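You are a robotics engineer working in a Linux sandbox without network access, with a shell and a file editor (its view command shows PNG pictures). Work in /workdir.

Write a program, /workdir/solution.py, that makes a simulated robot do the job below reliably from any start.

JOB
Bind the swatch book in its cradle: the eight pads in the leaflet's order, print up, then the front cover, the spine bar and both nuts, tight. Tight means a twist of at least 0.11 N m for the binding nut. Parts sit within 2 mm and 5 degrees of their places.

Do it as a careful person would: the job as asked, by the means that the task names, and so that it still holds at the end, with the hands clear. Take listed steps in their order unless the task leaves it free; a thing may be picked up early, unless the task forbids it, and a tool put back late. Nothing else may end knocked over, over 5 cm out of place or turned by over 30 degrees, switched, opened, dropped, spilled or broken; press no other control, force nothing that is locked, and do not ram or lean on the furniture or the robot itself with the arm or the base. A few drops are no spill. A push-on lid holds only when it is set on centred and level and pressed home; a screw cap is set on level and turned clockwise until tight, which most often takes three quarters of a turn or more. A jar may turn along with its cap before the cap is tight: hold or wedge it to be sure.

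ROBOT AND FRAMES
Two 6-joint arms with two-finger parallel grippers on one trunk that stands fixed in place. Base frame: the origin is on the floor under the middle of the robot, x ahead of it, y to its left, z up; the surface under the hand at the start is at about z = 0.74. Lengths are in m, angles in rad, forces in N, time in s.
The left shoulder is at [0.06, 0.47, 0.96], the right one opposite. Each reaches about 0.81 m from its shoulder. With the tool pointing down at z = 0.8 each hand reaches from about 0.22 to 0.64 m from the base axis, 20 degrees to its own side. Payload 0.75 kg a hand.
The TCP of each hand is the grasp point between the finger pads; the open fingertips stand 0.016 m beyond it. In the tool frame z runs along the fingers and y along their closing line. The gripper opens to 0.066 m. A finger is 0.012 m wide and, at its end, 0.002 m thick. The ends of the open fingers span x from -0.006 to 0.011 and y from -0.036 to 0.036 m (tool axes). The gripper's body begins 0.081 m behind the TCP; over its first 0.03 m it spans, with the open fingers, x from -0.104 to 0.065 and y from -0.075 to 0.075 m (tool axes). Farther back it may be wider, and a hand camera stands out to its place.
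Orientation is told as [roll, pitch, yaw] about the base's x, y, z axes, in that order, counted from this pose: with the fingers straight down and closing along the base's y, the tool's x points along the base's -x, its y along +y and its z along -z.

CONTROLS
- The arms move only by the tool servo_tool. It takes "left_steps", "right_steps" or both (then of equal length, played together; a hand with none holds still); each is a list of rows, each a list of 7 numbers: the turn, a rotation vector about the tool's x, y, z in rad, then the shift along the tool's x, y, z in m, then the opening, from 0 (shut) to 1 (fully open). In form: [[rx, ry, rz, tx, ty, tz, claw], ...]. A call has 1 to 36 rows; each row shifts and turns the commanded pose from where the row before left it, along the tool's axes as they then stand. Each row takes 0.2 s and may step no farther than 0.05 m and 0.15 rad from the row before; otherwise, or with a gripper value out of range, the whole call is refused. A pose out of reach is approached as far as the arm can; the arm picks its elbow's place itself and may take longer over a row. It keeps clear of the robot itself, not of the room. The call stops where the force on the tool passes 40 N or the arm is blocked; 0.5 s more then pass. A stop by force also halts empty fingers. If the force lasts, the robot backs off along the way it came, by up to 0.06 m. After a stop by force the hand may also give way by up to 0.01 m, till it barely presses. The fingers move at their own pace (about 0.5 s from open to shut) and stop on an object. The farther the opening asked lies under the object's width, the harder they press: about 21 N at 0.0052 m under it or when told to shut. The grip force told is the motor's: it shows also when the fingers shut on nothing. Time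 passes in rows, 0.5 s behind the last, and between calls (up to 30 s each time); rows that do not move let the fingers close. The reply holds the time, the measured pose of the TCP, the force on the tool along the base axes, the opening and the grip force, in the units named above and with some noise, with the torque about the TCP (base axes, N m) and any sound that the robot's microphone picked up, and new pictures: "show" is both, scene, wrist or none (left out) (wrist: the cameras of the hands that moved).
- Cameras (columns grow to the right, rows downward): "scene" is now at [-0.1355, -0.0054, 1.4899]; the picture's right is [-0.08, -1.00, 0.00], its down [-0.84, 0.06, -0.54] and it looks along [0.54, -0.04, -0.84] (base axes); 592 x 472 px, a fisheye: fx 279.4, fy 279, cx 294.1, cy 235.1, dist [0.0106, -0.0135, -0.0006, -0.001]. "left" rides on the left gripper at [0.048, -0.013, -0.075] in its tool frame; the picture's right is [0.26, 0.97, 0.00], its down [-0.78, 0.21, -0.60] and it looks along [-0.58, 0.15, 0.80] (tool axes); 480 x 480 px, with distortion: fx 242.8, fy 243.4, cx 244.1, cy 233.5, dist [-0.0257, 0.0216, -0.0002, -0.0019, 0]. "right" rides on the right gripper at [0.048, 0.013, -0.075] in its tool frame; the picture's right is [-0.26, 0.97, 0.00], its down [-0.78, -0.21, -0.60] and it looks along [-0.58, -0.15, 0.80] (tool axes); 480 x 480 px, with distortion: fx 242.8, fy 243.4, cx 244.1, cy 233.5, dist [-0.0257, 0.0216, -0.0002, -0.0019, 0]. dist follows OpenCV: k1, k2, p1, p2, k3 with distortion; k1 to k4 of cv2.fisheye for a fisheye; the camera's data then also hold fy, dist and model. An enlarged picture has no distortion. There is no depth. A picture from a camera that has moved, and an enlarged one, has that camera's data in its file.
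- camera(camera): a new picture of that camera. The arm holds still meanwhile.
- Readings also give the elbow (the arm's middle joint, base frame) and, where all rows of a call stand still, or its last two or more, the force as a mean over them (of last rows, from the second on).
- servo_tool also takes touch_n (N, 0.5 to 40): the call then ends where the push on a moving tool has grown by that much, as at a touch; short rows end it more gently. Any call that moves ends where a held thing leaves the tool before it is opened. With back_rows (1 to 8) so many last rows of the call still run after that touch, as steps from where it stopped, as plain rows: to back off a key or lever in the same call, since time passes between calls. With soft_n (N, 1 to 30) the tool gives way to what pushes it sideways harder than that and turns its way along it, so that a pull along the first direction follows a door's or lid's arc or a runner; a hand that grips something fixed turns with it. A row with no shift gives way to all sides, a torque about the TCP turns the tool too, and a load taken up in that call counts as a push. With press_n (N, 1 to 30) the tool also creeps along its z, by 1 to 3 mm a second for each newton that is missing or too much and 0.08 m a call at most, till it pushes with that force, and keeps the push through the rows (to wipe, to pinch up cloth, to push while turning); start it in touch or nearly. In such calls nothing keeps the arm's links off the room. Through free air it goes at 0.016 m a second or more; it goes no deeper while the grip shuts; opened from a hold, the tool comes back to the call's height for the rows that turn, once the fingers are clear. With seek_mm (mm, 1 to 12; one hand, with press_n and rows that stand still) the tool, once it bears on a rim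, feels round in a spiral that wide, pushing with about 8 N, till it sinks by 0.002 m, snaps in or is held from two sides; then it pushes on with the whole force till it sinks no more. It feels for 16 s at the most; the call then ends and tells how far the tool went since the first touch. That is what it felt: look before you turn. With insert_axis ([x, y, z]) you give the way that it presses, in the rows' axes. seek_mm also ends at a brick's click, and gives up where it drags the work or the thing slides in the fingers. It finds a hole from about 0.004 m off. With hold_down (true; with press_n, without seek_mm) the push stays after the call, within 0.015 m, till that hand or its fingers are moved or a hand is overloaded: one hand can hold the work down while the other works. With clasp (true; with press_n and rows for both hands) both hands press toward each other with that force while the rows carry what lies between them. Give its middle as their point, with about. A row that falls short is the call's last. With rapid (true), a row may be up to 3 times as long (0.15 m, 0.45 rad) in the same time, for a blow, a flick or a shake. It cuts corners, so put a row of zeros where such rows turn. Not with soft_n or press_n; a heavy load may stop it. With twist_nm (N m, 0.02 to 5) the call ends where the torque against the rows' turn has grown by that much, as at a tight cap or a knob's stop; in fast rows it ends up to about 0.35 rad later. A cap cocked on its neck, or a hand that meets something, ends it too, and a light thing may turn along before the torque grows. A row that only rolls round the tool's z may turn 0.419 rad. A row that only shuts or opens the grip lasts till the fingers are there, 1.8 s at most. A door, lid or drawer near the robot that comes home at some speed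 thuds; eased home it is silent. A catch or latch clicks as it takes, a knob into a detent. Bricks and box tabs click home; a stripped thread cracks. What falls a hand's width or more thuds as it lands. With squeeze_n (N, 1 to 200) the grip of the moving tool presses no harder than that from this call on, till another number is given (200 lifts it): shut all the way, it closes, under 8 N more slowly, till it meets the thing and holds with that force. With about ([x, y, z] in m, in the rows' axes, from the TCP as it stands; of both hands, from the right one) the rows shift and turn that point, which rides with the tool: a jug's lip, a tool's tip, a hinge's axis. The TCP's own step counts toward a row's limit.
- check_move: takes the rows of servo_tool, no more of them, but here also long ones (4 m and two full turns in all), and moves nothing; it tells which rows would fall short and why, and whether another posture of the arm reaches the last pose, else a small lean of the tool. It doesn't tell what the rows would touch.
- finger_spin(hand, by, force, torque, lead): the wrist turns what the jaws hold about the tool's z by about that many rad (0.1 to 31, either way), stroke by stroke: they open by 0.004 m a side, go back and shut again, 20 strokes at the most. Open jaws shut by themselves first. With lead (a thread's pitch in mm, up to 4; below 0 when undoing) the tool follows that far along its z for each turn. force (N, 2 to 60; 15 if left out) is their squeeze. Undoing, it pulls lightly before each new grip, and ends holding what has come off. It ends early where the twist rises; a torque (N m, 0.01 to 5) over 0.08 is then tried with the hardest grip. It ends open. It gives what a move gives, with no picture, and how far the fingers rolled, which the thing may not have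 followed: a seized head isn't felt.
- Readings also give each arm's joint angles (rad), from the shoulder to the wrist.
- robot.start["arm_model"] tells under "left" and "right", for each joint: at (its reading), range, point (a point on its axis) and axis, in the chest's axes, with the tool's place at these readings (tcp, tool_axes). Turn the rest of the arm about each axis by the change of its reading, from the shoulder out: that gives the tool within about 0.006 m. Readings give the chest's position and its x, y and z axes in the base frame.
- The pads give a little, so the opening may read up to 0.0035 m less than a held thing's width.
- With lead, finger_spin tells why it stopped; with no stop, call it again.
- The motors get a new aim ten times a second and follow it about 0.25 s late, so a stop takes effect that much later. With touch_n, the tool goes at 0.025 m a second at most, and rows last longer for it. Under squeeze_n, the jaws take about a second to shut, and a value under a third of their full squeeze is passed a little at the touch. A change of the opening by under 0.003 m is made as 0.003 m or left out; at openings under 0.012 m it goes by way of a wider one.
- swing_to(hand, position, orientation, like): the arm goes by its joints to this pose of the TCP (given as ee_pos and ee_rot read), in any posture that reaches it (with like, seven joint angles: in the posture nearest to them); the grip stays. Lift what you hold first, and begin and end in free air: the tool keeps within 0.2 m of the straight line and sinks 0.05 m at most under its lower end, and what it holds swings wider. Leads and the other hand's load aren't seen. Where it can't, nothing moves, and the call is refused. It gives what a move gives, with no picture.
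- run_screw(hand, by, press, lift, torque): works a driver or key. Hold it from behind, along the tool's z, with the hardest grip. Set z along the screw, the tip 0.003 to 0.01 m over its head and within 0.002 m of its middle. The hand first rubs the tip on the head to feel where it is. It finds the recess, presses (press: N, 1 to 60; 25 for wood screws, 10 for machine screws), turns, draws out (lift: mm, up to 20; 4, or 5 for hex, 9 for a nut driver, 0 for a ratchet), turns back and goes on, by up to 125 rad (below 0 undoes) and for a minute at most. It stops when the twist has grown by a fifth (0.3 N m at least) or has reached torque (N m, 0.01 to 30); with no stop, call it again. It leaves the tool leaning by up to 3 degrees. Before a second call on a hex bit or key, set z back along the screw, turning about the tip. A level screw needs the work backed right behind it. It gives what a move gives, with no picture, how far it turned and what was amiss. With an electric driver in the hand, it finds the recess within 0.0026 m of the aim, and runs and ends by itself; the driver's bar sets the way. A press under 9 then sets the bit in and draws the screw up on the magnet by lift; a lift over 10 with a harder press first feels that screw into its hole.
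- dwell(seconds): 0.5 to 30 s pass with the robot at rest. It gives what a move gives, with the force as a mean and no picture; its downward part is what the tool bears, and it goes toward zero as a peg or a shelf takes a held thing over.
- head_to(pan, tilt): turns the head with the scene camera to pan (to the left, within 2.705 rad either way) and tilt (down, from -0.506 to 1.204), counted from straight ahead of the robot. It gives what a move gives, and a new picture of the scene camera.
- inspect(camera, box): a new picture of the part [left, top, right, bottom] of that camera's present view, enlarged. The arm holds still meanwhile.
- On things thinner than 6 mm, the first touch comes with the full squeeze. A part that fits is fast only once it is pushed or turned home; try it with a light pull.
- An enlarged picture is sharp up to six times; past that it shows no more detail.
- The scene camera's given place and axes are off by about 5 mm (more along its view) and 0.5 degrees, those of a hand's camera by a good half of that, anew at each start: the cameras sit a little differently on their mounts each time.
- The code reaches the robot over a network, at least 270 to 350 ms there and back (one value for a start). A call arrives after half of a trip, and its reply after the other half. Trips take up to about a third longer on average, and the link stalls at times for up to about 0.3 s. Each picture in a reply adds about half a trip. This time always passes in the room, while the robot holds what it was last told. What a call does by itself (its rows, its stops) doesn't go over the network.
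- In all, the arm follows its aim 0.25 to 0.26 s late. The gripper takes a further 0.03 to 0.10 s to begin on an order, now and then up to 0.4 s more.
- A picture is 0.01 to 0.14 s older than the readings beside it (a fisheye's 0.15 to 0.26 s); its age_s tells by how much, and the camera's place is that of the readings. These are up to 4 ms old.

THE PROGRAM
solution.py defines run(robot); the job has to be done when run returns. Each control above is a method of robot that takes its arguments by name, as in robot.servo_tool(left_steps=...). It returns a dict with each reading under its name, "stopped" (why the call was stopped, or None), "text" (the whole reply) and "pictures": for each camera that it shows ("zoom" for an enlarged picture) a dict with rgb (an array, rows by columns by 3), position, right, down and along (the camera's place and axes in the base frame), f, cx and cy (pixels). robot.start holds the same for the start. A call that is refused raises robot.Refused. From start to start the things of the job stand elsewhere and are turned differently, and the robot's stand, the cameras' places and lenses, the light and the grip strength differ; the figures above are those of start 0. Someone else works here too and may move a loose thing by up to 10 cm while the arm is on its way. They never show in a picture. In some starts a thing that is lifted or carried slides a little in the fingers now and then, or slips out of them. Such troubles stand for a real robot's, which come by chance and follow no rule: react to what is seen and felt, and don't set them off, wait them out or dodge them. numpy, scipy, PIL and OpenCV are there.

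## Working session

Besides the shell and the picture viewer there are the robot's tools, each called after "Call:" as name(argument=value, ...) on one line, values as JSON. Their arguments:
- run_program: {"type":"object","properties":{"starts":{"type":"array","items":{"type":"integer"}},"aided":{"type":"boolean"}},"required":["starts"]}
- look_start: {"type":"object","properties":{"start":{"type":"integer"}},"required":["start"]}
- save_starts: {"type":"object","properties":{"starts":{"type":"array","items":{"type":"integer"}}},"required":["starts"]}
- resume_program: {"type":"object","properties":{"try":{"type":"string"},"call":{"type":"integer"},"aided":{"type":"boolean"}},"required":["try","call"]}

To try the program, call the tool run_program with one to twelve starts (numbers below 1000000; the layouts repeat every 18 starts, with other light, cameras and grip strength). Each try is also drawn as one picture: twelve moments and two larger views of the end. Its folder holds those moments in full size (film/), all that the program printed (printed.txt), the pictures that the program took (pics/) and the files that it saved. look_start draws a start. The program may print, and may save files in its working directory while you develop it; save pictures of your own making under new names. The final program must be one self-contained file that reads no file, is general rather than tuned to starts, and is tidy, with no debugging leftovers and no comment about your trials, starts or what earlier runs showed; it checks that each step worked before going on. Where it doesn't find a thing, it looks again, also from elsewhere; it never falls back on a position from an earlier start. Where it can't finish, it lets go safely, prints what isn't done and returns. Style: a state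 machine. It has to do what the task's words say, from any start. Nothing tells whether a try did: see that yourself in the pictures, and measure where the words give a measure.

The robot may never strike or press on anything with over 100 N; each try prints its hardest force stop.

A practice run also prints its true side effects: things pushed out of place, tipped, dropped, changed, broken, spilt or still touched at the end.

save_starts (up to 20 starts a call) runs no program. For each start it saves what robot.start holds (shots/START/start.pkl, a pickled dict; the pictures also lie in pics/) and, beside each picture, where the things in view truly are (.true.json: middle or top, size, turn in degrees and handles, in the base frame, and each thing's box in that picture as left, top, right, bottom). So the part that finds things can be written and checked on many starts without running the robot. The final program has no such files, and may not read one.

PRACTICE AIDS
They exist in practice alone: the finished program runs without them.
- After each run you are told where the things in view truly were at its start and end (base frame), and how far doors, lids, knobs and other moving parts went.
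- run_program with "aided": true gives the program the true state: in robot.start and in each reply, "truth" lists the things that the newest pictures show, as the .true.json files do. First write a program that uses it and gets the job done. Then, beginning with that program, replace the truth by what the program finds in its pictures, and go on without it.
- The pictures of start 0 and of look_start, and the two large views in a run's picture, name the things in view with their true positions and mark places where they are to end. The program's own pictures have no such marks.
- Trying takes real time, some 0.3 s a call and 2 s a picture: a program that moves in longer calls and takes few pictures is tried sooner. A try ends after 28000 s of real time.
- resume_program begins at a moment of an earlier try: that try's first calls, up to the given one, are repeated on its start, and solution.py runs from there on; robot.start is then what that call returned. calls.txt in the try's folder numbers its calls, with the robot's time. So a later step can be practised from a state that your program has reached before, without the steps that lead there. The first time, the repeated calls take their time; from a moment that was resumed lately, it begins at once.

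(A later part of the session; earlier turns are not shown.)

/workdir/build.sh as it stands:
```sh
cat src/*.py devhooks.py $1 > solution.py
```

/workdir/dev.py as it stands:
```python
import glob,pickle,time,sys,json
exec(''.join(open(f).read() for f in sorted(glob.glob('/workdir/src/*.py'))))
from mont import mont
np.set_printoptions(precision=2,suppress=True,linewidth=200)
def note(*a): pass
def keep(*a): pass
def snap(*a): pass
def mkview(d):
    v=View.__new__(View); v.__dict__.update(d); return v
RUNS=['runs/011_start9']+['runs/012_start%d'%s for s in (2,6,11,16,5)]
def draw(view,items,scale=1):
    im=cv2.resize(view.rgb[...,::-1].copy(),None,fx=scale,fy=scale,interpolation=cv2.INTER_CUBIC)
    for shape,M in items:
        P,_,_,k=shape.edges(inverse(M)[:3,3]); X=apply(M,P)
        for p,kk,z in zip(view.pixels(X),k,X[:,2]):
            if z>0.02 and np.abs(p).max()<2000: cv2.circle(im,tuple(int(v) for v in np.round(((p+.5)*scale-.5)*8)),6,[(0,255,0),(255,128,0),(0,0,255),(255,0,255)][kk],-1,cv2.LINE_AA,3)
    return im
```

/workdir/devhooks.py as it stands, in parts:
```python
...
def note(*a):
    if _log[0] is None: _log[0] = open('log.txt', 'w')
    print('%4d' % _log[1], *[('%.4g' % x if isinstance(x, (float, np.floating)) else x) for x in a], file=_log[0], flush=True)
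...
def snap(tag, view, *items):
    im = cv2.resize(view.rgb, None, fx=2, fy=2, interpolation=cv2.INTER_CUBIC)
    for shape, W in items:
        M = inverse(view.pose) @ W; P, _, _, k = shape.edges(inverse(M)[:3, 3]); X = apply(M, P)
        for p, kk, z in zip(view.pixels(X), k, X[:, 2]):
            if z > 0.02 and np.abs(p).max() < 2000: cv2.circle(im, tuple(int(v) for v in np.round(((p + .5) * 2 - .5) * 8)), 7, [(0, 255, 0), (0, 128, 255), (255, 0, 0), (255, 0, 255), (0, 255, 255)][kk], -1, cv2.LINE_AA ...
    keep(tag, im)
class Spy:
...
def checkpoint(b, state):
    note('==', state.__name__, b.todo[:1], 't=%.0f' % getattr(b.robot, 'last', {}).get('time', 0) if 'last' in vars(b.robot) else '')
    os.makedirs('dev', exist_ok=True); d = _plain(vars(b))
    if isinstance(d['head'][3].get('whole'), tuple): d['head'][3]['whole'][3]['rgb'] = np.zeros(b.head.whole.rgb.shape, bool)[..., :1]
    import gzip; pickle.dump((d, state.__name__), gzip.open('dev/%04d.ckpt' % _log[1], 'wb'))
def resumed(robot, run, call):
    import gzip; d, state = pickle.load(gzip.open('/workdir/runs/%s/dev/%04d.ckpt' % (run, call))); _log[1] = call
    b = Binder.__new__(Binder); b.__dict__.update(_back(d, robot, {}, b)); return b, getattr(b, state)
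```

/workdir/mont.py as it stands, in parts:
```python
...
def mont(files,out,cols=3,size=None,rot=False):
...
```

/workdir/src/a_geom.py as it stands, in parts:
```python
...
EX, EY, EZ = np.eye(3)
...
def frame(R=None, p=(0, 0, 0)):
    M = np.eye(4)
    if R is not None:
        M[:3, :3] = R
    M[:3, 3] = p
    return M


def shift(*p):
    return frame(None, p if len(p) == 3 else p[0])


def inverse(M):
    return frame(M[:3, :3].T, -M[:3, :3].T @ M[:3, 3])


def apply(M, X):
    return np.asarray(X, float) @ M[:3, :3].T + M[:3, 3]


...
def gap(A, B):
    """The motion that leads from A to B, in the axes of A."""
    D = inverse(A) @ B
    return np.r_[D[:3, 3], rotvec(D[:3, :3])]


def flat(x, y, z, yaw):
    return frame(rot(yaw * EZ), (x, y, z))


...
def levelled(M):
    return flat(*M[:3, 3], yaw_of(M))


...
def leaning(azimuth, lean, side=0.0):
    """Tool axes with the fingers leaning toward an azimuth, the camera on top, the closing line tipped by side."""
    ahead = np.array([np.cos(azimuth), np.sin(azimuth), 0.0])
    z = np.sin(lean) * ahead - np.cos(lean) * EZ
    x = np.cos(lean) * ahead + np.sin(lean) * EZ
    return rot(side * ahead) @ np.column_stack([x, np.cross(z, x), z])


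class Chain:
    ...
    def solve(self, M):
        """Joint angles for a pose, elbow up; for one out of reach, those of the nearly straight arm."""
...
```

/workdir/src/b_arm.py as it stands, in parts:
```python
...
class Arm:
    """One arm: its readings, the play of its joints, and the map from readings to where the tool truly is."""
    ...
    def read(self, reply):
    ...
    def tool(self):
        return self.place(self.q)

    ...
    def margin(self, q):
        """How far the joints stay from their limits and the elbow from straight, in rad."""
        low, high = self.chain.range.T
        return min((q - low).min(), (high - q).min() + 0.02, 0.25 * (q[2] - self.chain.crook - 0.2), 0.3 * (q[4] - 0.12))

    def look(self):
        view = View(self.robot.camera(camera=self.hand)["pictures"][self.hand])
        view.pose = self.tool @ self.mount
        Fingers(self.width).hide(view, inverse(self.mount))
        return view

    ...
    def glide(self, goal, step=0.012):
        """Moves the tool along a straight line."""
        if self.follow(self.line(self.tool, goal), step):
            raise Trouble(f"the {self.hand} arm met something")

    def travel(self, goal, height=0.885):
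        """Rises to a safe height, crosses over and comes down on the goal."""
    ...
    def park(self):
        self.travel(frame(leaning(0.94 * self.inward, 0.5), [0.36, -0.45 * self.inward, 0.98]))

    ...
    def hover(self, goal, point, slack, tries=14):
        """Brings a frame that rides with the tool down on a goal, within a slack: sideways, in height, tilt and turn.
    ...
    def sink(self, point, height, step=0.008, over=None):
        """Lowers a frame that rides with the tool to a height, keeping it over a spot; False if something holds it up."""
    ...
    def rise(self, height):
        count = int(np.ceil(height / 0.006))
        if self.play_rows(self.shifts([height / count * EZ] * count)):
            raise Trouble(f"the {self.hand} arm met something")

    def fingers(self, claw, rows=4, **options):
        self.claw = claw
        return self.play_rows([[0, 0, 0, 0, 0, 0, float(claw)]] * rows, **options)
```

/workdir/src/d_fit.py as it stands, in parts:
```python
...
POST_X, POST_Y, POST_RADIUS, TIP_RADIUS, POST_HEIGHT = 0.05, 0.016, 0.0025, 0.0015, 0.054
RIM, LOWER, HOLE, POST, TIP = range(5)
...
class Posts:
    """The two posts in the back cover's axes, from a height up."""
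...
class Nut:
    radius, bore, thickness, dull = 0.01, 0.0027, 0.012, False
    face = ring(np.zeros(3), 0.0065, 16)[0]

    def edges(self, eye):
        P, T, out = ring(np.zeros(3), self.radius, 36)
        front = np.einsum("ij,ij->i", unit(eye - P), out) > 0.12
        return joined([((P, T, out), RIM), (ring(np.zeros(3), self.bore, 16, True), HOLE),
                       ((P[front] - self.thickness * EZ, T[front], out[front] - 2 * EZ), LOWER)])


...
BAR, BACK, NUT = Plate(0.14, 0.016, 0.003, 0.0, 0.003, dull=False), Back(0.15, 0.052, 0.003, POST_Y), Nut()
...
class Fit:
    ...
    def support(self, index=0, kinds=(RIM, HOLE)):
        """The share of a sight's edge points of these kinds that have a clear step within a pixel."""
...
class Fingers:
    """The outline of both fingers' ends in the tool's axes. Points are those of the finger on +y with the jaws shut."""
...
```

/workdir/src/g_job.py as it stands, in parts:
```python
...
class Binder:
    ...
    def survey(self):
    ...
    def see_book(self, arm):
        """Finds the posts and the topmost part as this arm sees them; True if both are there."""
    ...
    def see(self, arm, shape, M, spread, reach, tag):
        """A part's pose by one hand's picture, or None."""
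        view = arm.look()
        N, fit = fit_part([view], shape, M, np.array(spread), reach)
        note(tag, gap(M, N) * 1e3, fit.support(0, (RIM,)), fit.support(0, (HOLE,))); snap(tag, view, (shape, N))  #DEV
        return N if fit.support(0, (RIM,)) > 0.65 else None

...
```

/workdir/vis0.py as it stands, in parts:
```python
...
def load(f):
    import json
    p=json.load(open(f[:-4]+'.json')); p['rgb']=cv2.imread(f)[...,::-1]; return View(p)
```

View /workdir/runs/024_start9/film.png

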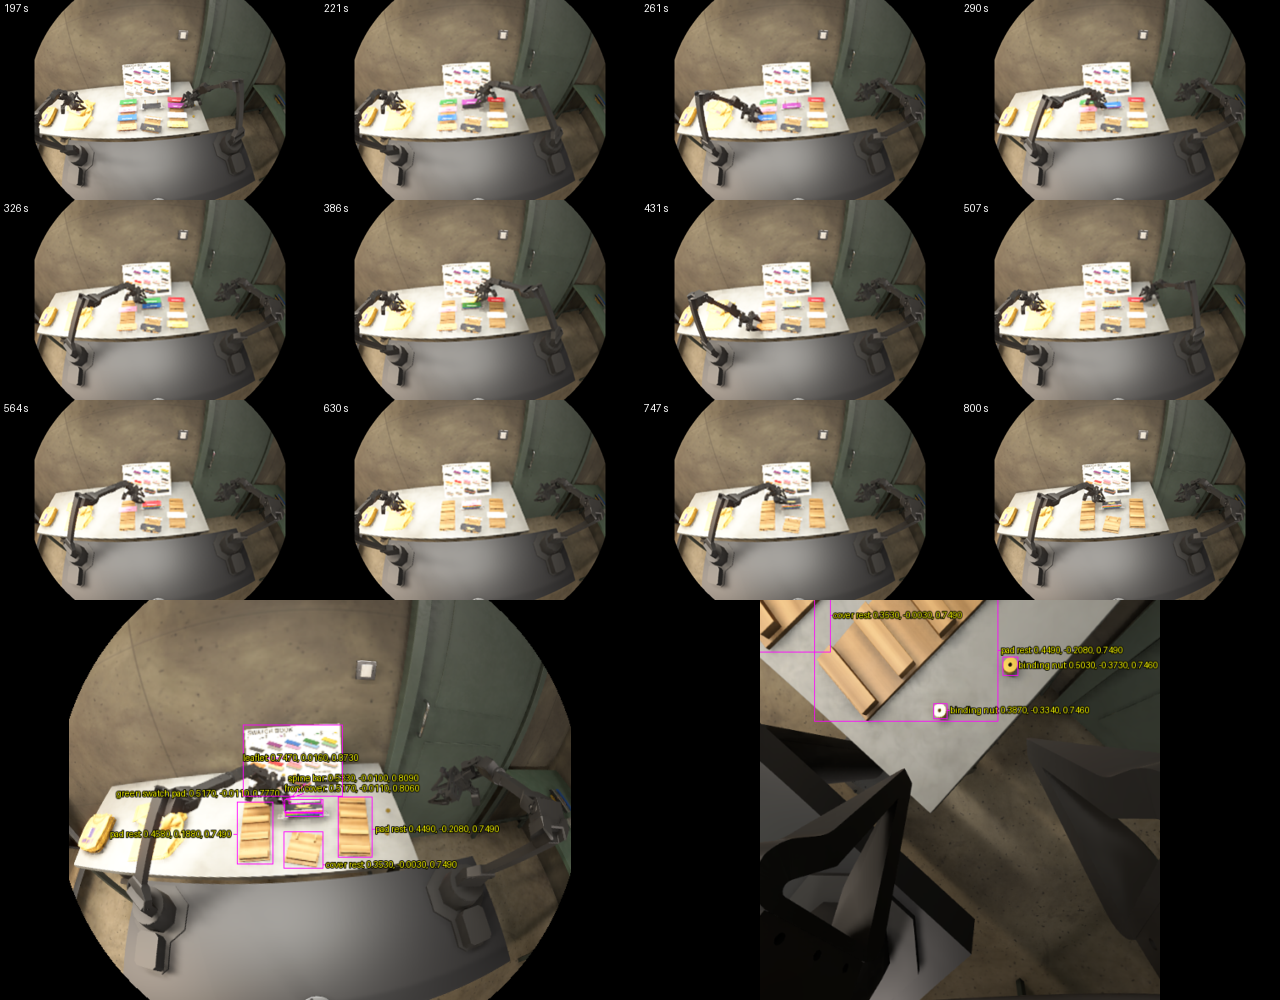

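```bash
cd /workdir && ls runs/024_start9/dev | tail -14; cat mont.py; python3 mont.py tmp/a.jpg 2 800 runs/024_start9/dev/03{37,48,55,56,57}*.jpg; grep sink runs/024_start9/log.txt | sed -n 1,40p
```

```text
0325_074_held.jpg
0330_075_low.jpg
0333.ckpt
0333_076_book.jpg
0335_077_above.jpg
0337_078_down.jpg
0343.ckpt
0343_079_held.jpg
0345_080_held.jpg
0348_081_hover.jpg
0352_082_held.jpg
0354_083_low.jpg
0357.ckpt
0357_084_book.jpg
import sys,cv2,numpy as np,os
def mont(files,out,cols=3,size=None,rot=False):
    ims=[]
    for f in files:
        im=cv2.imread(f) if isinstance(f,str) else f.copy()
        if rot: im=im[::-1,::-1].copy()
        if size: 
            s=size/max(im.shape[:2]); im=cv2.resize(im,None,fx=s,fy=s,interpolation=cv2.INTER_AREA if s<1 else cv2.INTER_CUBIC)
        if isinstance(f,str): cv2.putText(im,os.path.basename(f)[:-4],(3,14),0,0.5,(0,255,255),1)
        ims.append(im)
    H=max(i.shape[0] for i in ims); W=max(i.shape[1] for i in ims)
    rows=(len(ims)+cols-1)//cols
    M=np.zeros((rows*H,cols*W,3),np.uint8)
    for k,im in enumerate(ims):
        r,c=divmod(k,cols); M[r*H:r*H+im.shape[0],c*W:c*W+im.shape[1]]=im
    cv2.imwrite(out,M)
if __name__=='__main__':
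    out,cols,size=sys.argv[1],int(sys.argv[2]),int(sys.argv[3])
    mont(sys.argv[4:],out,cols,size or None)
  70   sink [530.8  -11.36 819.18] 1.547
  71   sink [530.23 -12.19 816.2 ] 1.39
  72   sink [530.04 -12.73 813.26] 0
  74   sink [530.57 -12.72 805.19] 0
  75   sink [530.57 -12.79 796.74] 0
  76   sink [530.7  -12.55 788.29] 0
  77   sink [530.47 -12.77 780.46] 0.1774
  78   sink [530.37 -13.12 775.03] 0
  79   sink [529.27 -13.59 771.04] 0
  91   sink [411.35 225.01 758.15] 0
  92   sink [411.33 224.94 757.41] 0.4553
  93   sink [411.16 224.78 755.82] 0.06421
 102   sink [528.93 -12.16 818.76] 0
 103   sink [528.94 -11.83 816.29] 0
 105   sink [528.86 -11.65 808.46] 0
 106   sink [529.03 -11.72 799.77] 0
 107   sink [528.92 -11.27 790.16] 0
 108   sink [528.74 -11.26 782.6 ] 0.4306
 109   sink [528.72 -11.5  778.02] 0.4462
 110   sink [529.03 -11.58 775.19] 0
 120   sink [579.91 229.16 760.44] 1.88
 121   sink [579.32 229.05 756.29] 0.661
 130   sink [529.41 -11.95 817.01] 0
 131   sink [529.35 -11.97 815.44] 0
 133   sink [528.85 -11.41 805.21] 0
 134   sink [529.08 -11.52 797.2 ] 0
 135   sink [529.11 -11.83 790.44] 1.241
 136   sink [529.37 -12.4  783.15] 1.95
 137   sink [529.24 -12.11 779.85] 1.573
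 138   sink [529.29 -12.18 779.42] 2.34
 151   sink [ 313.14 -223.51  759.24] 0
 152   sink [ 312.74 -223.66  757.92] 0
 161   sink [530.06 -13.   819.36] 0.9791
 162   sink [528.9  -13.07 816.19] 0
 164   sink [529.08 -13.28 806.68] 0
 165   sink [528.88 -13.27 797.41] 0
 166   sink [528.65 -13.32 788.63] 0
 167   sink [528.89 -13.05 784.49] 0
 180   sink [326.57 223.85 759.14] 0
 181   sink [326.45 223.99 757.07] 0[ WARN:0@0.122] global loadsave.cpp:275 findDecoder imread_('runs/024_start9/dev/0355*.jpg'): can't open/read file: check file path/integrity
Traceback (most recent call last):
  File "/workdir/mont.py", line 19, in <module>
    mont(sys.argv[4:],out,cols,size or None)
    ~~~~^^^^^^^^^^^^^^^^^^^^^^^^^^^^^^^^^^^^
  File "/workdir/mont.py", line 8, in mont
    s=size/max(im.shape[:2]); im=cv2.resize(im,None,fx=s,fy=s,interpolation=cv2.INTER_AREA if s<1 else cv2.INTER_CUBIC)
               ^^^^^^^^
AttributeError: 'NoneType' object has no attribute 'shape'
```

View /workdir/tmp/a.jpg

```text
The path /workdir/tmp/a.jpg does not exist. Please provide a valid path.
```

```bash
cd /workdir && python3 mont.py tmp/a.jpg 2 800 runs/024_start9/dev/03{37,48,54,57}*.jpg
```

```text
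(no output)
```

View /workdir/tmp/a.jpg

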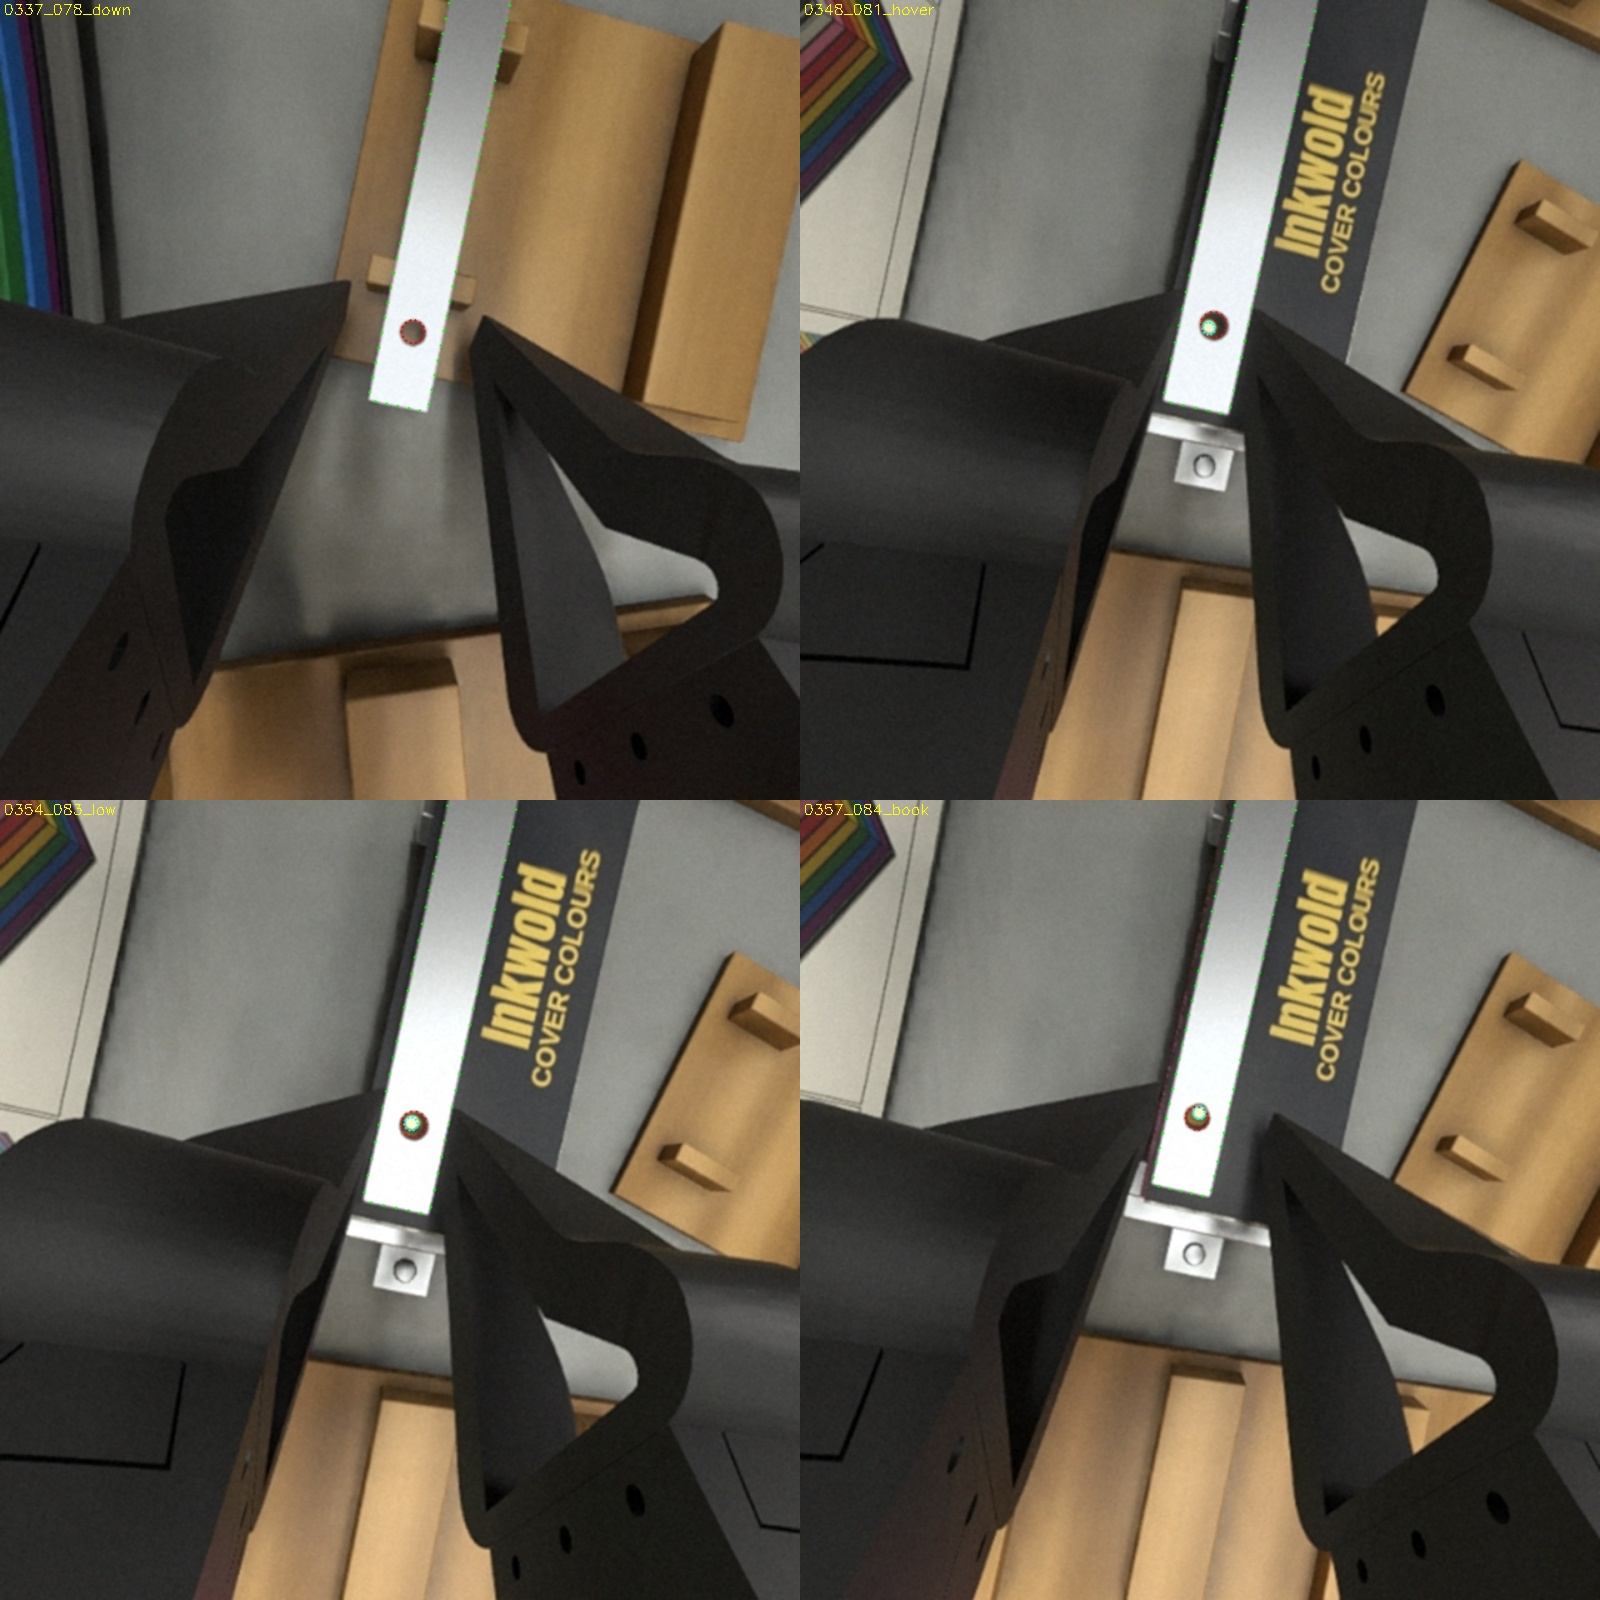

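```bash
cd /workdir && head -3 runs/024_start9/calls.txt; tail -2 runs/024_start9/calls.txt; cat t8.py | head -30; cat > t10.py <<'EOF'
from dev import *
st=pickle.load(open('shots/9/start.pkl','rb'))
class R: start=st
arms=[Arm(R,'left'),Arm(R,'right')]
print(arms[0].chain.range, arms[0].chain.upper, arms[0].chain.fore, arms[0].chain.hand, arms[0].chain.crook)
for cx,cy in [(.518,-.11),(.518,.04),(.568,.04),(.618,.09),(.568,-.06),(.568,-.01),(.568,-.11),(.518,-.01),(.618,-.06),(.568,.09)]:
    for dy in (-.05,.05):
        p=np.array([cx+.016,cy+dy,.818]); out=''
        for arm in arms:
            out+=' | '+arm.hand[0]
            for lean in (0,15,25,35,42,47,52):
                ok=[]
                for az in range(-40,125,3):
                    Rm=leaning(arm.inward*np.radians(az),np.radians(lean)); q=arm.chain.solve(frame(Rm,p-Rm@Fingers.TOE))
                    if arm.margin(q)>0.03 and q[2]-arm.chain.crook>0.5: ok.append(az)
                out+=' %d:%-9s'%(lean,'%d..%d'%(ok[0],ok[-1])+('' if len(ok)==(ok[-1]-ok[0])//3+1 else '*') if ok else '-')
        print('%.3f %5.2f'%(cx,cy+dy),out)
EOF
python3 t10.py
```

```text
1 5.8 s servo_tool
2 11.7 s servo_tool
3 13.3 s head_to
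356 799.0 s servo_tool
357 799.3 s camera
exec(open('dev.py').read())
def truth(n):
    tr={}
    for f in sorted(glob.glob('shots/%d/**/*.true.json'%n,recursive=True)):
        t=json.load(open(f)); t=t['things'] if isinstance(t,dict) else t
        for x in t:
            if all(np.linalg.norm(np.subtract(x.get('centre',[0]*3),y.get('centre',[0]*3)))>.005 for y in tr.get(x['name'],[])): tr.setdefault(x['name'],[]).append(x)
    return tr
CR={0:(.518,-.11),1:(.518,.04),2:(.568,.04),3:(.618,.09),4:(.568,-.06),5:(.568,-.01),6:(.568,-.11),7:(.568,-.06),8:(.518,-.01),9:(.518,-.01),10:(.518,.04),11:(.618,-.06),12:(.518,.04),13:(.518,-.01),14:(.518,-.01),15:(.618,-.06),16:(.568,.09),17:(.518,-.01)}
if __name__=='__main__':
  class R: start=pickle.load(open('shots/0/start.pkl','rb'))
  arms={h:Arm(R,h) for h in('left','right')}; print(arms['left'].chain.range.T,arms['left'].chain.crook)
  def tool(a,M,s,l,b):
    az=yaw_of(M)+(np.pi if a.inward>0 else 0); Rm=leaning(az,l,-a.inward*b); tip=M[:3,3]-s*np.array([np.cos(az),np.sin(az),0])-.008*EZ
    return frame(Rm,tip-Rm@Fingers.TOE)
  def need(a,M,smax=.06,lmax=42):
    for b in range(0,40,2):
        for s in (.03,smax):
            for l in (lmax,30,15,0):
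                if a.margin(a.chain.solve(tool(a,M,s,np.radians(l),np.radians(b))))>.03: return b
    return 99
  for n in range(18):
    tr=truth(n); o=[]
    for k in PAD_COLOURS+['front cover','spine bar']:
        t=tr.get(k+' swatch pad',tr.get(k))
        if not t: o.append('  ? '); continue
        M=flat(*t[0]['centre'][:2],.763,np.radians(t[0]['yaw'])); b=[need(a,M) for a in arms.values()]
        o.append('%s%-3d'%('LR'[int(b[1]<b[0])],min(b)) if k in PAD_COLOURS else '%d/%d'%tuple(b))
    print(n,CR[n],'cradle',[need(a,flat(*CR[n],.78,-np.pi/2)) for a in arms.values()],[need(a,flat(*CR[n],.82,-np.pi/2),lmax=52) for a in arms.values()],' '.join(o),[t['centre'][:2] for t in tr.get('binding nut',[])])
[[-3.05  3.05]
 [-1.82  1.22]
 [ 0.03  3.11]
 [-3.05  3.05]
 [-1.83  2.2 ]
 [-3.05  3.05]] 0.30591977706581824 0.2999438780838842 0.19972728907187418 0.19610932496069744
0.518 -0.16  | l 0:-         15:-         25:-         35:-         42:-         47:-         52:-         | r 0:-40..122* 15:-40..122* 25:-40..122* 35:-40..122* 42:-40..122* 47:-40..122* 52:-40..119*
0.518 -0.06  | l 0:-         15:-         25:-         35:-         42:23..74*   47:17..80*   52:11..86*   | r 0:-         15:5..77*    25:-16..98*  35:-22..104* 42:-25..107* 47:-25..107* 52:-25..107*
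0.518 -0.01  | l 0:-         15:-         25:41..41    35:8..83*    42:-1..92*   47:-4..95*   52:-7..95*   | r 0:-         15:-         25:14..74*   35:-4..92*   42:-7..95*   47:-10..98*  52:-13..101*
0.518  0.09  | l 0:-         15:-22..98*  25:-31..107* 35:-34..110* 42:-34..113* 47:-34..113* 52:-34..113* | r 0:-         15:-         25:-         35:-         42:-         47:32..68*   52:26..74*  
0.568 -0.01  | l 0:-         15:-         25:-         35:-         42:17..68*   47:11..74*   52:5..80*    | r 0:-         15:-         25:-         35:20..62*   42:8..77*    47:2..80*    52:-1..83*  
0.568  0.09  | l 0:-         15:-         25:-7..77*   35:-19..89*  42:-22..95*  47:-22..95*  52:-25..95*  | r 0:-         15:-         25:-         35:-         42:-         47:-         52:-        
0.618  0.04  | l 0:-         15:-         25:-         35:-         42:17..56*   47:8..65*    52:2..71*    | r 0:-         15:-         25:-         35:-         42:-         47:-         52:-        
0.618  0.14  | l 0:-         15:-         25:2..56*    35:-16..77*  42:-22..80*  47:-25..83*  52:-25..86*  | r 0:-         15:-         25:-         35:-         42:-         47:-         52:-        
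0.568 -0.11  | l 0:-         15:-         25:-         35:-         42:-         47:-         52:-         | r 0:-         15:17..50*   25:-16..86*  35:-25..95*  42:-28..98*  47:-28..98*  52:-31..98* 
0.568 -0.01  | l 0:-         15:-         25:-         35:-         42:17..68*   47:11..74*   52:5..80*    | r 0:-         15:-         25:-         35:20..62*   42:8..77*    47:2..80*    52:-1..83*  
0.568 -0.06  | l 0:-         15:-         25:-         35:-         42:-         47:-         52:29..62*   | r 0:-         15:-         25:14..62*   35:-7..83*   42:-13..89*  47:-13..92*  52:-16..92* 
0.568  0.04  | l 0:-         15:-         25:-         35:2..77*    42:-4..83*   47:-7..86    52:-10..89*  | r 0:-         15:-         25:-         35:-         42:-         47:26..62*   52:17..71*  
0.568 -0.16  | l 0:-         15:-         25:-         35:-         42:-         47:-         52:-         | r 0:-         15:-28..89*  25:-37..98*  35:-40..104* 42:-40..104* 47:-40..104* 52:-40..104*
0.568 -0.06  | l 0:-         15:-         25:-         35:-         42:-         47:-         52:29..62*   | r 0:-         15:-         25:14..62*   35:-7..83*   42:-13..89*  47:-13..92*  52:-16..92* 
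0.518 -0.06  | l 0:-         15:-         25:-         35:-         42:23..74*   47:17..80*   52:11..86*   | r 0:-         15:5..77*    25:-16..98*  35:-22..104* 42:-25..107* 47:-25..107* 52:-25..107*
0.518  0.04  | l 0:-         15:-         25:-4..89*   35:-16..101* 42:-19..104* 47:-19..104* 52:-22..104* | r 0:-         15:-         25:-         35:26..71*   42:11..83*   47:8..86*    52:5..89*   
0.618 -0.11  | l 0:-         15:-         25:-         35:-         42:-         47:-         52:-         | r 0:-         15:-         25:-         35:-4..68*   42:-13..77*  47:-16..80*  52:-19..83* 
0.618 -0.01  | l 0:-         15:-         25:-         35:-         42:-         47:-         52:26..53*   | r 0:-         15:-         25:-         35:-         42:-         47:23..53*   52:14..62*  
0.568  0.04  | l 0:-         15:-         25:-         35:2..77*    42:-4..83*   47:-7..86    52:-10..89*  | r 0:-         15:-         25:-         35:-         42:-         47:26..62*   52:17..71*  
0.568  0.14  | l 0:-         15:-13..77*  25:-31..95*  35:-34..98*  42:-37..101* 47:-37..101* 52:-37..101* | r 0:-         15:-         25:-         35:-         42:-         47:-         52:-        
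```

```bash
cd /workdir && cat > e14.py <<'EOF'

def nut_grasp(lean):
    R=leaning(0,lean); return frame(R,-0.0085*EZ-R@Fingers.TOE)
def run(robot):
    robot=Spy(robot)
    b,state=resumed(robot,'024_start9',357)
    b.arm.park(); arm=b.arm=b.arms[1]; arm.claw=0.6
    nuts=b.head.survey()['nut']; note(nuts[0][:3,3]*1e3,nuts[1][:3,3]*1e3)
    G=nut_grasp(np.radians(33)); az=np.radians(70)
    M=flat(*nuts[0][:3,3],az)
    arm.travel(shift(0,0,0.03)@M@G)
    M=b.see(arm,NUT,M,[0.005,0.005,0.002,0.003,0.003,1e-5],16,'above')
    toe=shift(Fingers.TOE)
    arm.hover(shift(0,0,0.011)@levelled(M)@G@toe,toe,(0.0015,0.003,0.02,0.05))
    M=b.see(arm,NUT,levelled(M),[0.002,0.002,0.002,0.003,0.003,1e-5],8,'down')
    arm.sink(toe,(levelled(M)@G@toe)[2,3])
    note('at grasp',gap(M@G,arm.tool)*1e3)
    b.held=inverse(arm.tool)@M
    arm.fingers(0.0,6,squeeze_n=14); note('width',arm.width,arm.grip)
    arm.rise(0.035)
    M=b.see(arm,NUT,arm.tool@b.held,[0.002,0.002,0.0015,0.005,0.005,1e-5],10,'held'); b.held=inverse(arm.tool)@M
    az=np.radians(85); ahead=np.array([np.cos(az),np.sin(az),0])
    def tip(): return apply(b.parts['back'],[POST_X,POST_Y,POST_HEIGHT])
    note('tip',tip()*1e3)
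    bottom=b.held@shift(0,0,-NUT.thickness)
    arm.travel(flat(*(tip()+0.012*EZ-0.022*ahead),az)@inverse(bottom),0.87)
    b.see_book(arm); note('tip',tip()*1e3)
    M=b.see(arm,NUT,arm.tool@b.held,[0.002,0.002,0.0015,0.005,0.005,1e-5],10,'held'); b.held=inverse(arm.tool)@M
    bottom=b.held@shift(0,0,-NUT.thickness)
    arm.glide(flat(*(tip()+0.012*EZ),az)@inverse(bottom))
    arm.hover(flat(*(tip()+0.003*EZ),az),bottom,(0.0005,0.002,0.02,0.03))
    snap('hover',arm.look(),(NUT,arm.tool@b.held),(Posts(0.05),b.parts['back']))
    checkpoint(b,b.choose)
    note(arm.sink(bottom,tip()[2]-0.006,0.003))
    note(robot.last['text'])
    snap('sunk',arm.look(),(NUT,arm.tool@b.held),(Posts(0.05),b.parts['back']))
    checkpoint(b,b.choose)
EOF
sh build.sh e14.py
```

```text
(no output)
```

Call:
resume_program(try="024_start9", call=357)

```text
start 9: the program crashed; ended at 838 s after 16 calls; force stops 0; side effects: swatch nut0 is still touched; picture: runs/025_start9/film.png
truly, at the start (base frame, m): purple swatch pad middle [0.49, -0.215, 0.76], turned -98.0 degrees; blue swatch pad middle [0.416, 0.187, 0.76], turned -89.0 degrees; green swatch pad middle [0.584, 0.191, 0.76], turned -89.0 degrees; yellow swatch pad middle [0.324, -0.19, 0.76], turned -98.0 degrees; orange swatch pad middle [0.332, 0.185, 0.76], turned -89.0 degrees; red swatch pad middle [0.573, -0.227, 0.76], turned -98.0 degrees; pink swatch pad middle [0.5, 0.189, 0.76], turned -89.0 degrees; white swatch pad middle [0.407, -0.203, 0.76], turned -98.0 degrees; front cover middle [0.314, 0.007, 0.759], turned -105.0 degrees; spine bar middle [0.397, -0.015, 0.759], turned -105.0 degrees; binding nut middle [0.387, -0.334, 0.746], turned 117.0 degrees; binding nut middle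 [0.503, -0.373, 0.746], turned 95.0 degrees; cover rest middle [0.353, -0.003, 0.749], turned -105.0 degrees; pad rest middle [0.458, 0.188, 0.749], turned -89.0 degrees; back cover middle [0.518, -0.01, 0.791], turned -90.0 degrees; pad rest middle [0.449, -0.209, 0.749], turned -98.0 degrees
truly, at the end (base frame, m): green swatch pad middle [0.517, -0.011, 0.777], turned -90.0 degrees; yellow swatch pad middle [0.518, -0.011, 0.782], turned -90.0 degrees; red swatch pad middle [0.518, -0.011, 0.792], turned -90.0 degrees; pink swatch pad middle [0.517, -0.01, 0.797], turned -90.0 degrees; white swatch pad middle [0.517, -0.01, 0.802], turned -90.0 degrees; front cover middle [0.517, -0.011, 0.806], turned -89.0 degrees; spine bar middle [0.533, -0.01, 0.809], turned -90.0 degrees; binding nut middle [0.529, -0.083, 0.83], turned 132.0 degrees; binding nut middle [0.503, -0.373, 0.746], turned 95.0 degrees; back cover middle [0.518, -0.01, 0.79], turned -90.0 degrees; pad rest middle [0.449, -0.208, 0.749], turned -98.0 degrees; cover rest middle [0.353, -0.003, 0.749], turned -105.0 degrees; leaflet middle [0.747, 0.016, 0.873], turned -90.0 degrees; pad rest middle [0.458, 0.188, 0.749], turned -89.0 degrees; yellow t-shirt middle [0.508, 0.658, 0.753], its own corners (two of the hem, then the upper outer ends) [[0.302, 0.792, 0.742], [0.441, 0.493, 0.744], [0.535, 0.533, 0.741], [0.646, 0.878, 0.742]], the middle of its top edge [0.636, 0.587, 0.742], 58% lying open
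Traceback (most recent call last):
  File "solution.py", line 1272, in run
    M=b.see(arm,NUT,arm.tool@b.held,[0.002,0.002,0.0015,0.005,0.005,1e-5],10,'held'); b.held=inverse(arm.tool)@M
                                                                                             ~~~~~~~~~~~~~~~~~^~
ValueError: matmul: Input operand 1 does not have enough dimensions (has 0, gufunc core with signature (n?,k),(k,m?)->(n?,m?) requires 1)
```

```bash
cd /workdir && cat runs/025_start9/log.txt; python3 mont.py tmp/a.jpg 3 600 runs/025_start9/dev/*.jpg
```

```text
 361 [ 381.71 -337.28  751.91] [ 497.49 -376.48  751.85]
 363 above [ 0.22  0.84  2.64  0.05 -0.   -0.  ] 1 1
 364   hover [-0.95  0.97 -0.65 -3.96 10.1   9.06]
 365 down [ 0.04 -0.03  0.85  0.02 -0.01 -0.  ] 1 1
 366   sink [ 380.36 -337.82  749.04] 0
 367   sink [ 379.78 -337.67  746.37] 0
 367 at grasp [-1.4  -0.97 -0.26 -7.19  2.61  7.98]
 368 width 0.0192 11.2
 370 held [-0.18  0.73  0.18 -0.01  0.   -0.  ] 1 1
 370 tip [529.6  -62.17 817.43]
 372 book right [-0.51 -0.36  0.89 -0.   -0.29  1.71  0.25 -0.08 -0.22] 0.9038 0 1
 372 tip [529.33 -61.61 818.32]
 373 held [ 0.    0.06 -0.12 -0.02  0.01 -0.  ] 0.619 1
```

View /workdir/tmp/a.jpg

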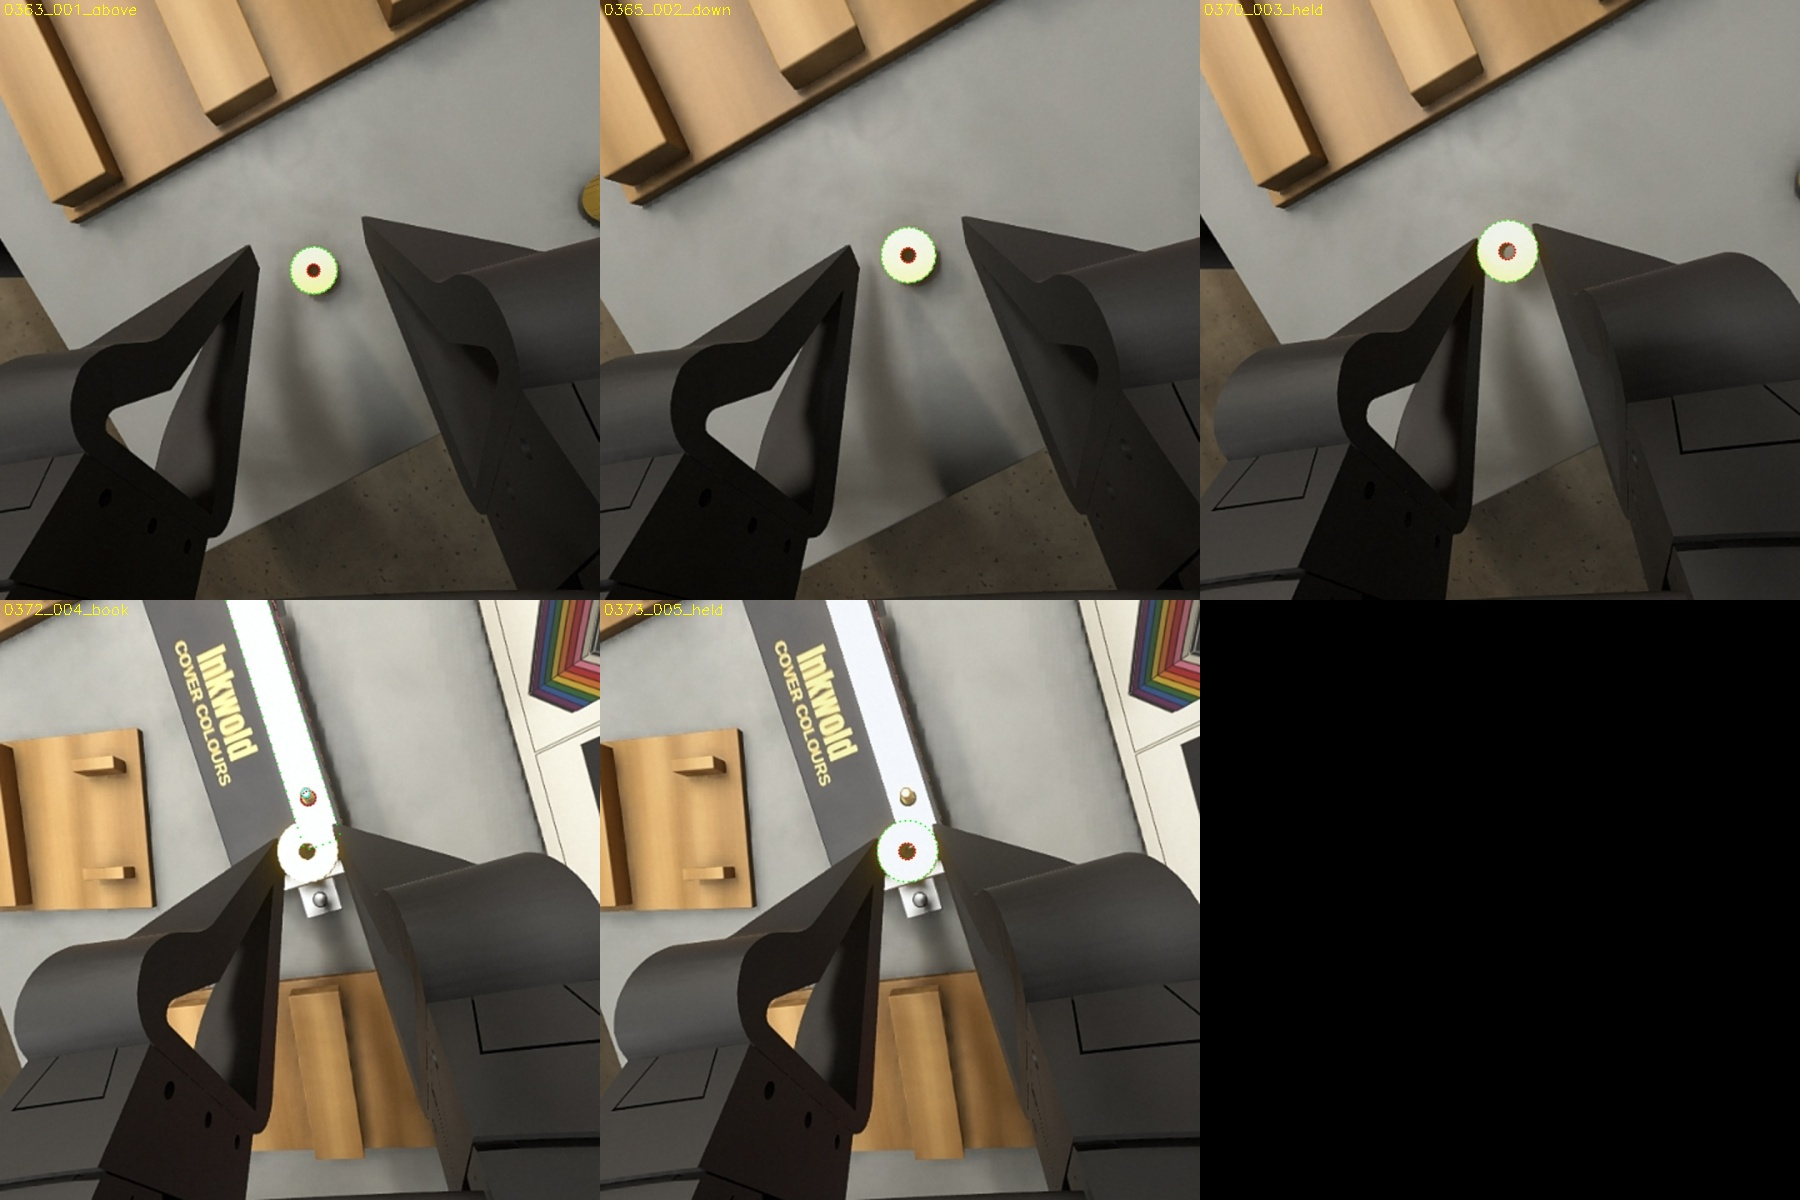

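```bash
cd /workdir && python3 - <<'EOF'
p='src/d_fit.py'; s=open(p).read()
s=s.replace("radius, bore, thickness, dull = 0.01, 0.0027, 0.012, False","radius, width, bore, thickness, dull = 0.0103, 0.02, 0.0027, 0.012, False")
open(p,'w').write(s)
p='src/g_job.py'; s=open(p).read()
s=s.replace("return N if fit.support(0, (RIM,)) > 0.65 else None","return N if fit.support(0, (RIM,)) + (0.3 * fit.support(0, (HOLE,)) if shape is NUT else 0) > 0.65 else None")
open(p,'w').write(s)
s=open('e14.py').read()
s=s.replace("[0.005,0.005,0.002,0.003,0.003,1e-5]","[0.005,0.005,0.0002,0.003,0.003,1e-5]").replace("[0.002,0.002,0.002,0.003,0.003,1e-5]","[0.002,0.002,0.0002,0.003,0.003,1e-5]").replace("[0.002,0.002,0.0015,0.005,0.005,1e-5]","[0.002,0.002,0.0002,0.005,0.005,1e-5]")
open('e14.py','w').write(s)
EOF
sh build.sh e14.py
```

```text
(no output)
```

Call:
resume_program(try="024_start9", call=357)

```text
start 9: the program ran to its end; ended at 862 s after 29 calls; force stops 0; side effects: swatch nut0 is still touched; picture: runs/026_start9/film.png
truly, at the start (base frame, m): purple swatch pad middle [0.49, -0.215, 0.76], turned -98.0 degrees; blue swatch pad middle [0.416, 0.187, 0.76], turned -89.0 degrees; green swatch pad middle [0.584, 0.191, 0.76], turned -89.0 degrees; yellow swatch pad middle [0.324, -0.19, 0.76], turned -98.0 degrees; orange swatch pad middle [0.332, 0.185, 0.76], turned -89.0 degrees; red swatch pad middle [0.573, -0.227, 0.76], turned -98.0 degrees; pink swatch pad middle [0.5, 0.189, 0.76], turned -89.0 degrees; white swatch pad middle [0.407, -0.203, 0.76], turned -98.0 degrees; front cover middle [0.314, 0.007, 0.759], turned -105.0 degrees; spine bar middle [0.397, -0.015, 0.759], turned -105.0 degrees; binding nut middle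 [0.387, -0.334, 0.746], turned 117.0 degrees; binding nut middle [0.503, -0.373, 0.746], turned 95.0 degrees; cover rest middle [0.353, -0.003, 0.749], turned -105.0 degrees; pad rest middle [0.458, 0.188, 0.749], turned -89.0 degrees; back cover middle [0.518, -0.01, 0.791], turned -90.0 degrees; pad rest middle [0.449, -0.209, 0.749], turned -98.0 degrees
truly, at the end (base frame, m): blue swatch pad middle [0.517, -0.01, 0.772], turned -90.0 degrees; green swatch pad middle [0.518, -0.01, 0.777], turned -90.0 degrees; yellow swatch pad middle [0.519, -0.011, 0.782], turned -90.0 degrees; red swatch pad middle [0.518, -0.01, 0.792], turned -90.0 degrees; pink swatch pad middle [0.518, -0.01, 0.797], turned -90.0 degrees; white swatch pad middle [0.517, -0.01, 0.802], turned -90.0 degrees; front cover middle [0.518, -0.011, 0.806], turned -89.0 degrees; spine bar middle [0.534, -0.01, 0.809], turned -90.0 degrees; binding nut middle [0.534, -0.06, 0.821], turned 132.0 degrees; binding nut middle [0.503, -0.373, 0.746], turned 95.0 degrees; back cover middle [0.518, -0.01, 0.791], turned -90.0 degrees; pad rest middle [0.449, -0.208, 0.749], turned -98.0 degrees; cover rest middle [0.353, -0.003, 0.749], turned -105.0 degrees; leaflet middle [0.747, 0.016, 0.873], turned -90.0 degrees; pad rest middle [0.458, 0.188, 0.749], turned -89.0 degrees; yellow t-shirt middle [0.508, 0.658, 0.753], its own corners (two of the hem, then the upper outer ends) [[0.302, 0.792, 0.742], [0.441, 0.493, 0.744], [0.535, 0.533, 0.741], [0.646, 0.878, 0.742]], the middle of its top edge [0.636, 0.587, 0.742], 58% lying open
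```

```bash
cd /workdir && cat runs/026_start9/log.txt; cat > crop.py <<'EOF'
import sys,cv2,os
from mont import mont
out,cols,x,y,h,size=sys.argv[1],*map(int,sys.argv[2:7])
ims=[]
for f in sys.argv[7:]:
    im=cv2.imread(f); k=im.shape[1]/480; im=im[int((y-h)*k):int((y+h)*k),int((x-h)*k):int((x+h)*k)]
    im=cv2.resize(im,(size,size),interpolation=cv2.INTER_CUBIC); cv2.putText(im,os.path.basename(f)[:-4],(3,14),0,0.5,(0,255,255),1); ims.append(im)
mont(ims,out,cols)
EOF
python3 crop.py tmp/a.jpg 4 245 195 70 420 runs/026_start9/dev/*.jpg
```

```text
 361 [ 381.86 -337.37  751.77] [ 497.56 -376.46  751.77]
 363 above [ 0.59  1.58  0.01  0.02 -0.01 -0.  ] 1 1
 364   hover [ 0.56  0.81  0.73 -2.48  8.75  5.07]
 365 down [-0.09 -0.04  0.02  0.01 -0.02 -0.  ] 1 1
 366   sink [ 379.02 -337.25  746.58] 0.2021
 367   sink [ 378.41 -337.09  743.05] 0
 367 at grasp [-1.36 -1.9  -0.56 -6.89  2.6   5.1 ]
 368 width 0.0192 12.9
 370 held [-0.55  2.04  0.04  0.09 -0.11 -0.  ] 1 1
 370 tip [529.6  -62.17 817.43]
 372 book right [-0.27 -0.63  0.22 -0.03  0.09  2.36  0.06 -0.08  0.16] 0.9273 0 1
 372 tip [529.1  -61.86 817.64]
 373 held [-0.02  0.11  0.02  0.07 -0.06 -0.  ] 0.5455 0.9375
 375   hover [ -0.87  -4.47  -5.52   8.17  15.79 -11.79]
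 376   hover [-2.    0.03 -0.14 -2.9   1.1   2.03]
 377   hover [ 0.01  1.03  0.39 -2.51  1.09  3.02]
 378   hover [ 0.48  0.08  0.49 -2.8   1.31  2.19]
 379 == choose [] t=0
 380   sink [528.62 -62.1  816.9 ] 0
 381   sink [528.94 -62.06 813.73] 0
 382   sink [528.95 -62.09 813.68] 1.407
 383   sink [529.06 -62.09 813.61] 2.765
 384   sink [529.3  -61.95 813.62] 4.153
 385   sink [530.05 -61.61 813.65] 5.562
 385 False
 385 time: 861.5
left_ee_pos: [0.3582, 0.4518, 0.9816]
left_ee_rot: [-0.03, 0.534, 2.213]
left_contact_force: [0.9, 0.2, -0.1]
left_moment: [-0.03, 0.01, 0.03]
left_width: 0.0276
left_finger_force: 0.0
left_joint angles: [-0.251, -0.323, 0.0, 2.269, 0.569, 1.023, 1.709]
left_elbow: [0.022, 0.4599, 1.2629]
right_ee_pos: [0.5283, -0.0628, 0.8252]
right_ee_rot: [0.084, 0.55, -1.566]
right_contact_force: [-1.6, -2.3, 8.1]
right_moment: [-0.11, 0.25, 0.14]
right_width: 0.0192
right_finger_force: 12.7
right_joint angles: [0.59, 0.866, 0.0, 1.096, 0.539, 0.859, 1.888]
right_elbow: [0.282, -0.3211, 1.109]
right joints allow a turn about the tool's z of: [1.047, -4.887]
chest position: [-0.0002, -0.0, 0.9601]
chest axes: [[1.0, 0.0, 0.0001], [0.0, 1.0, 0.0], [-0.0001, 0.0, 1.0]]
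head pan, tilt: [-0.099, 0.801]
 386 == choose [] t=0
```

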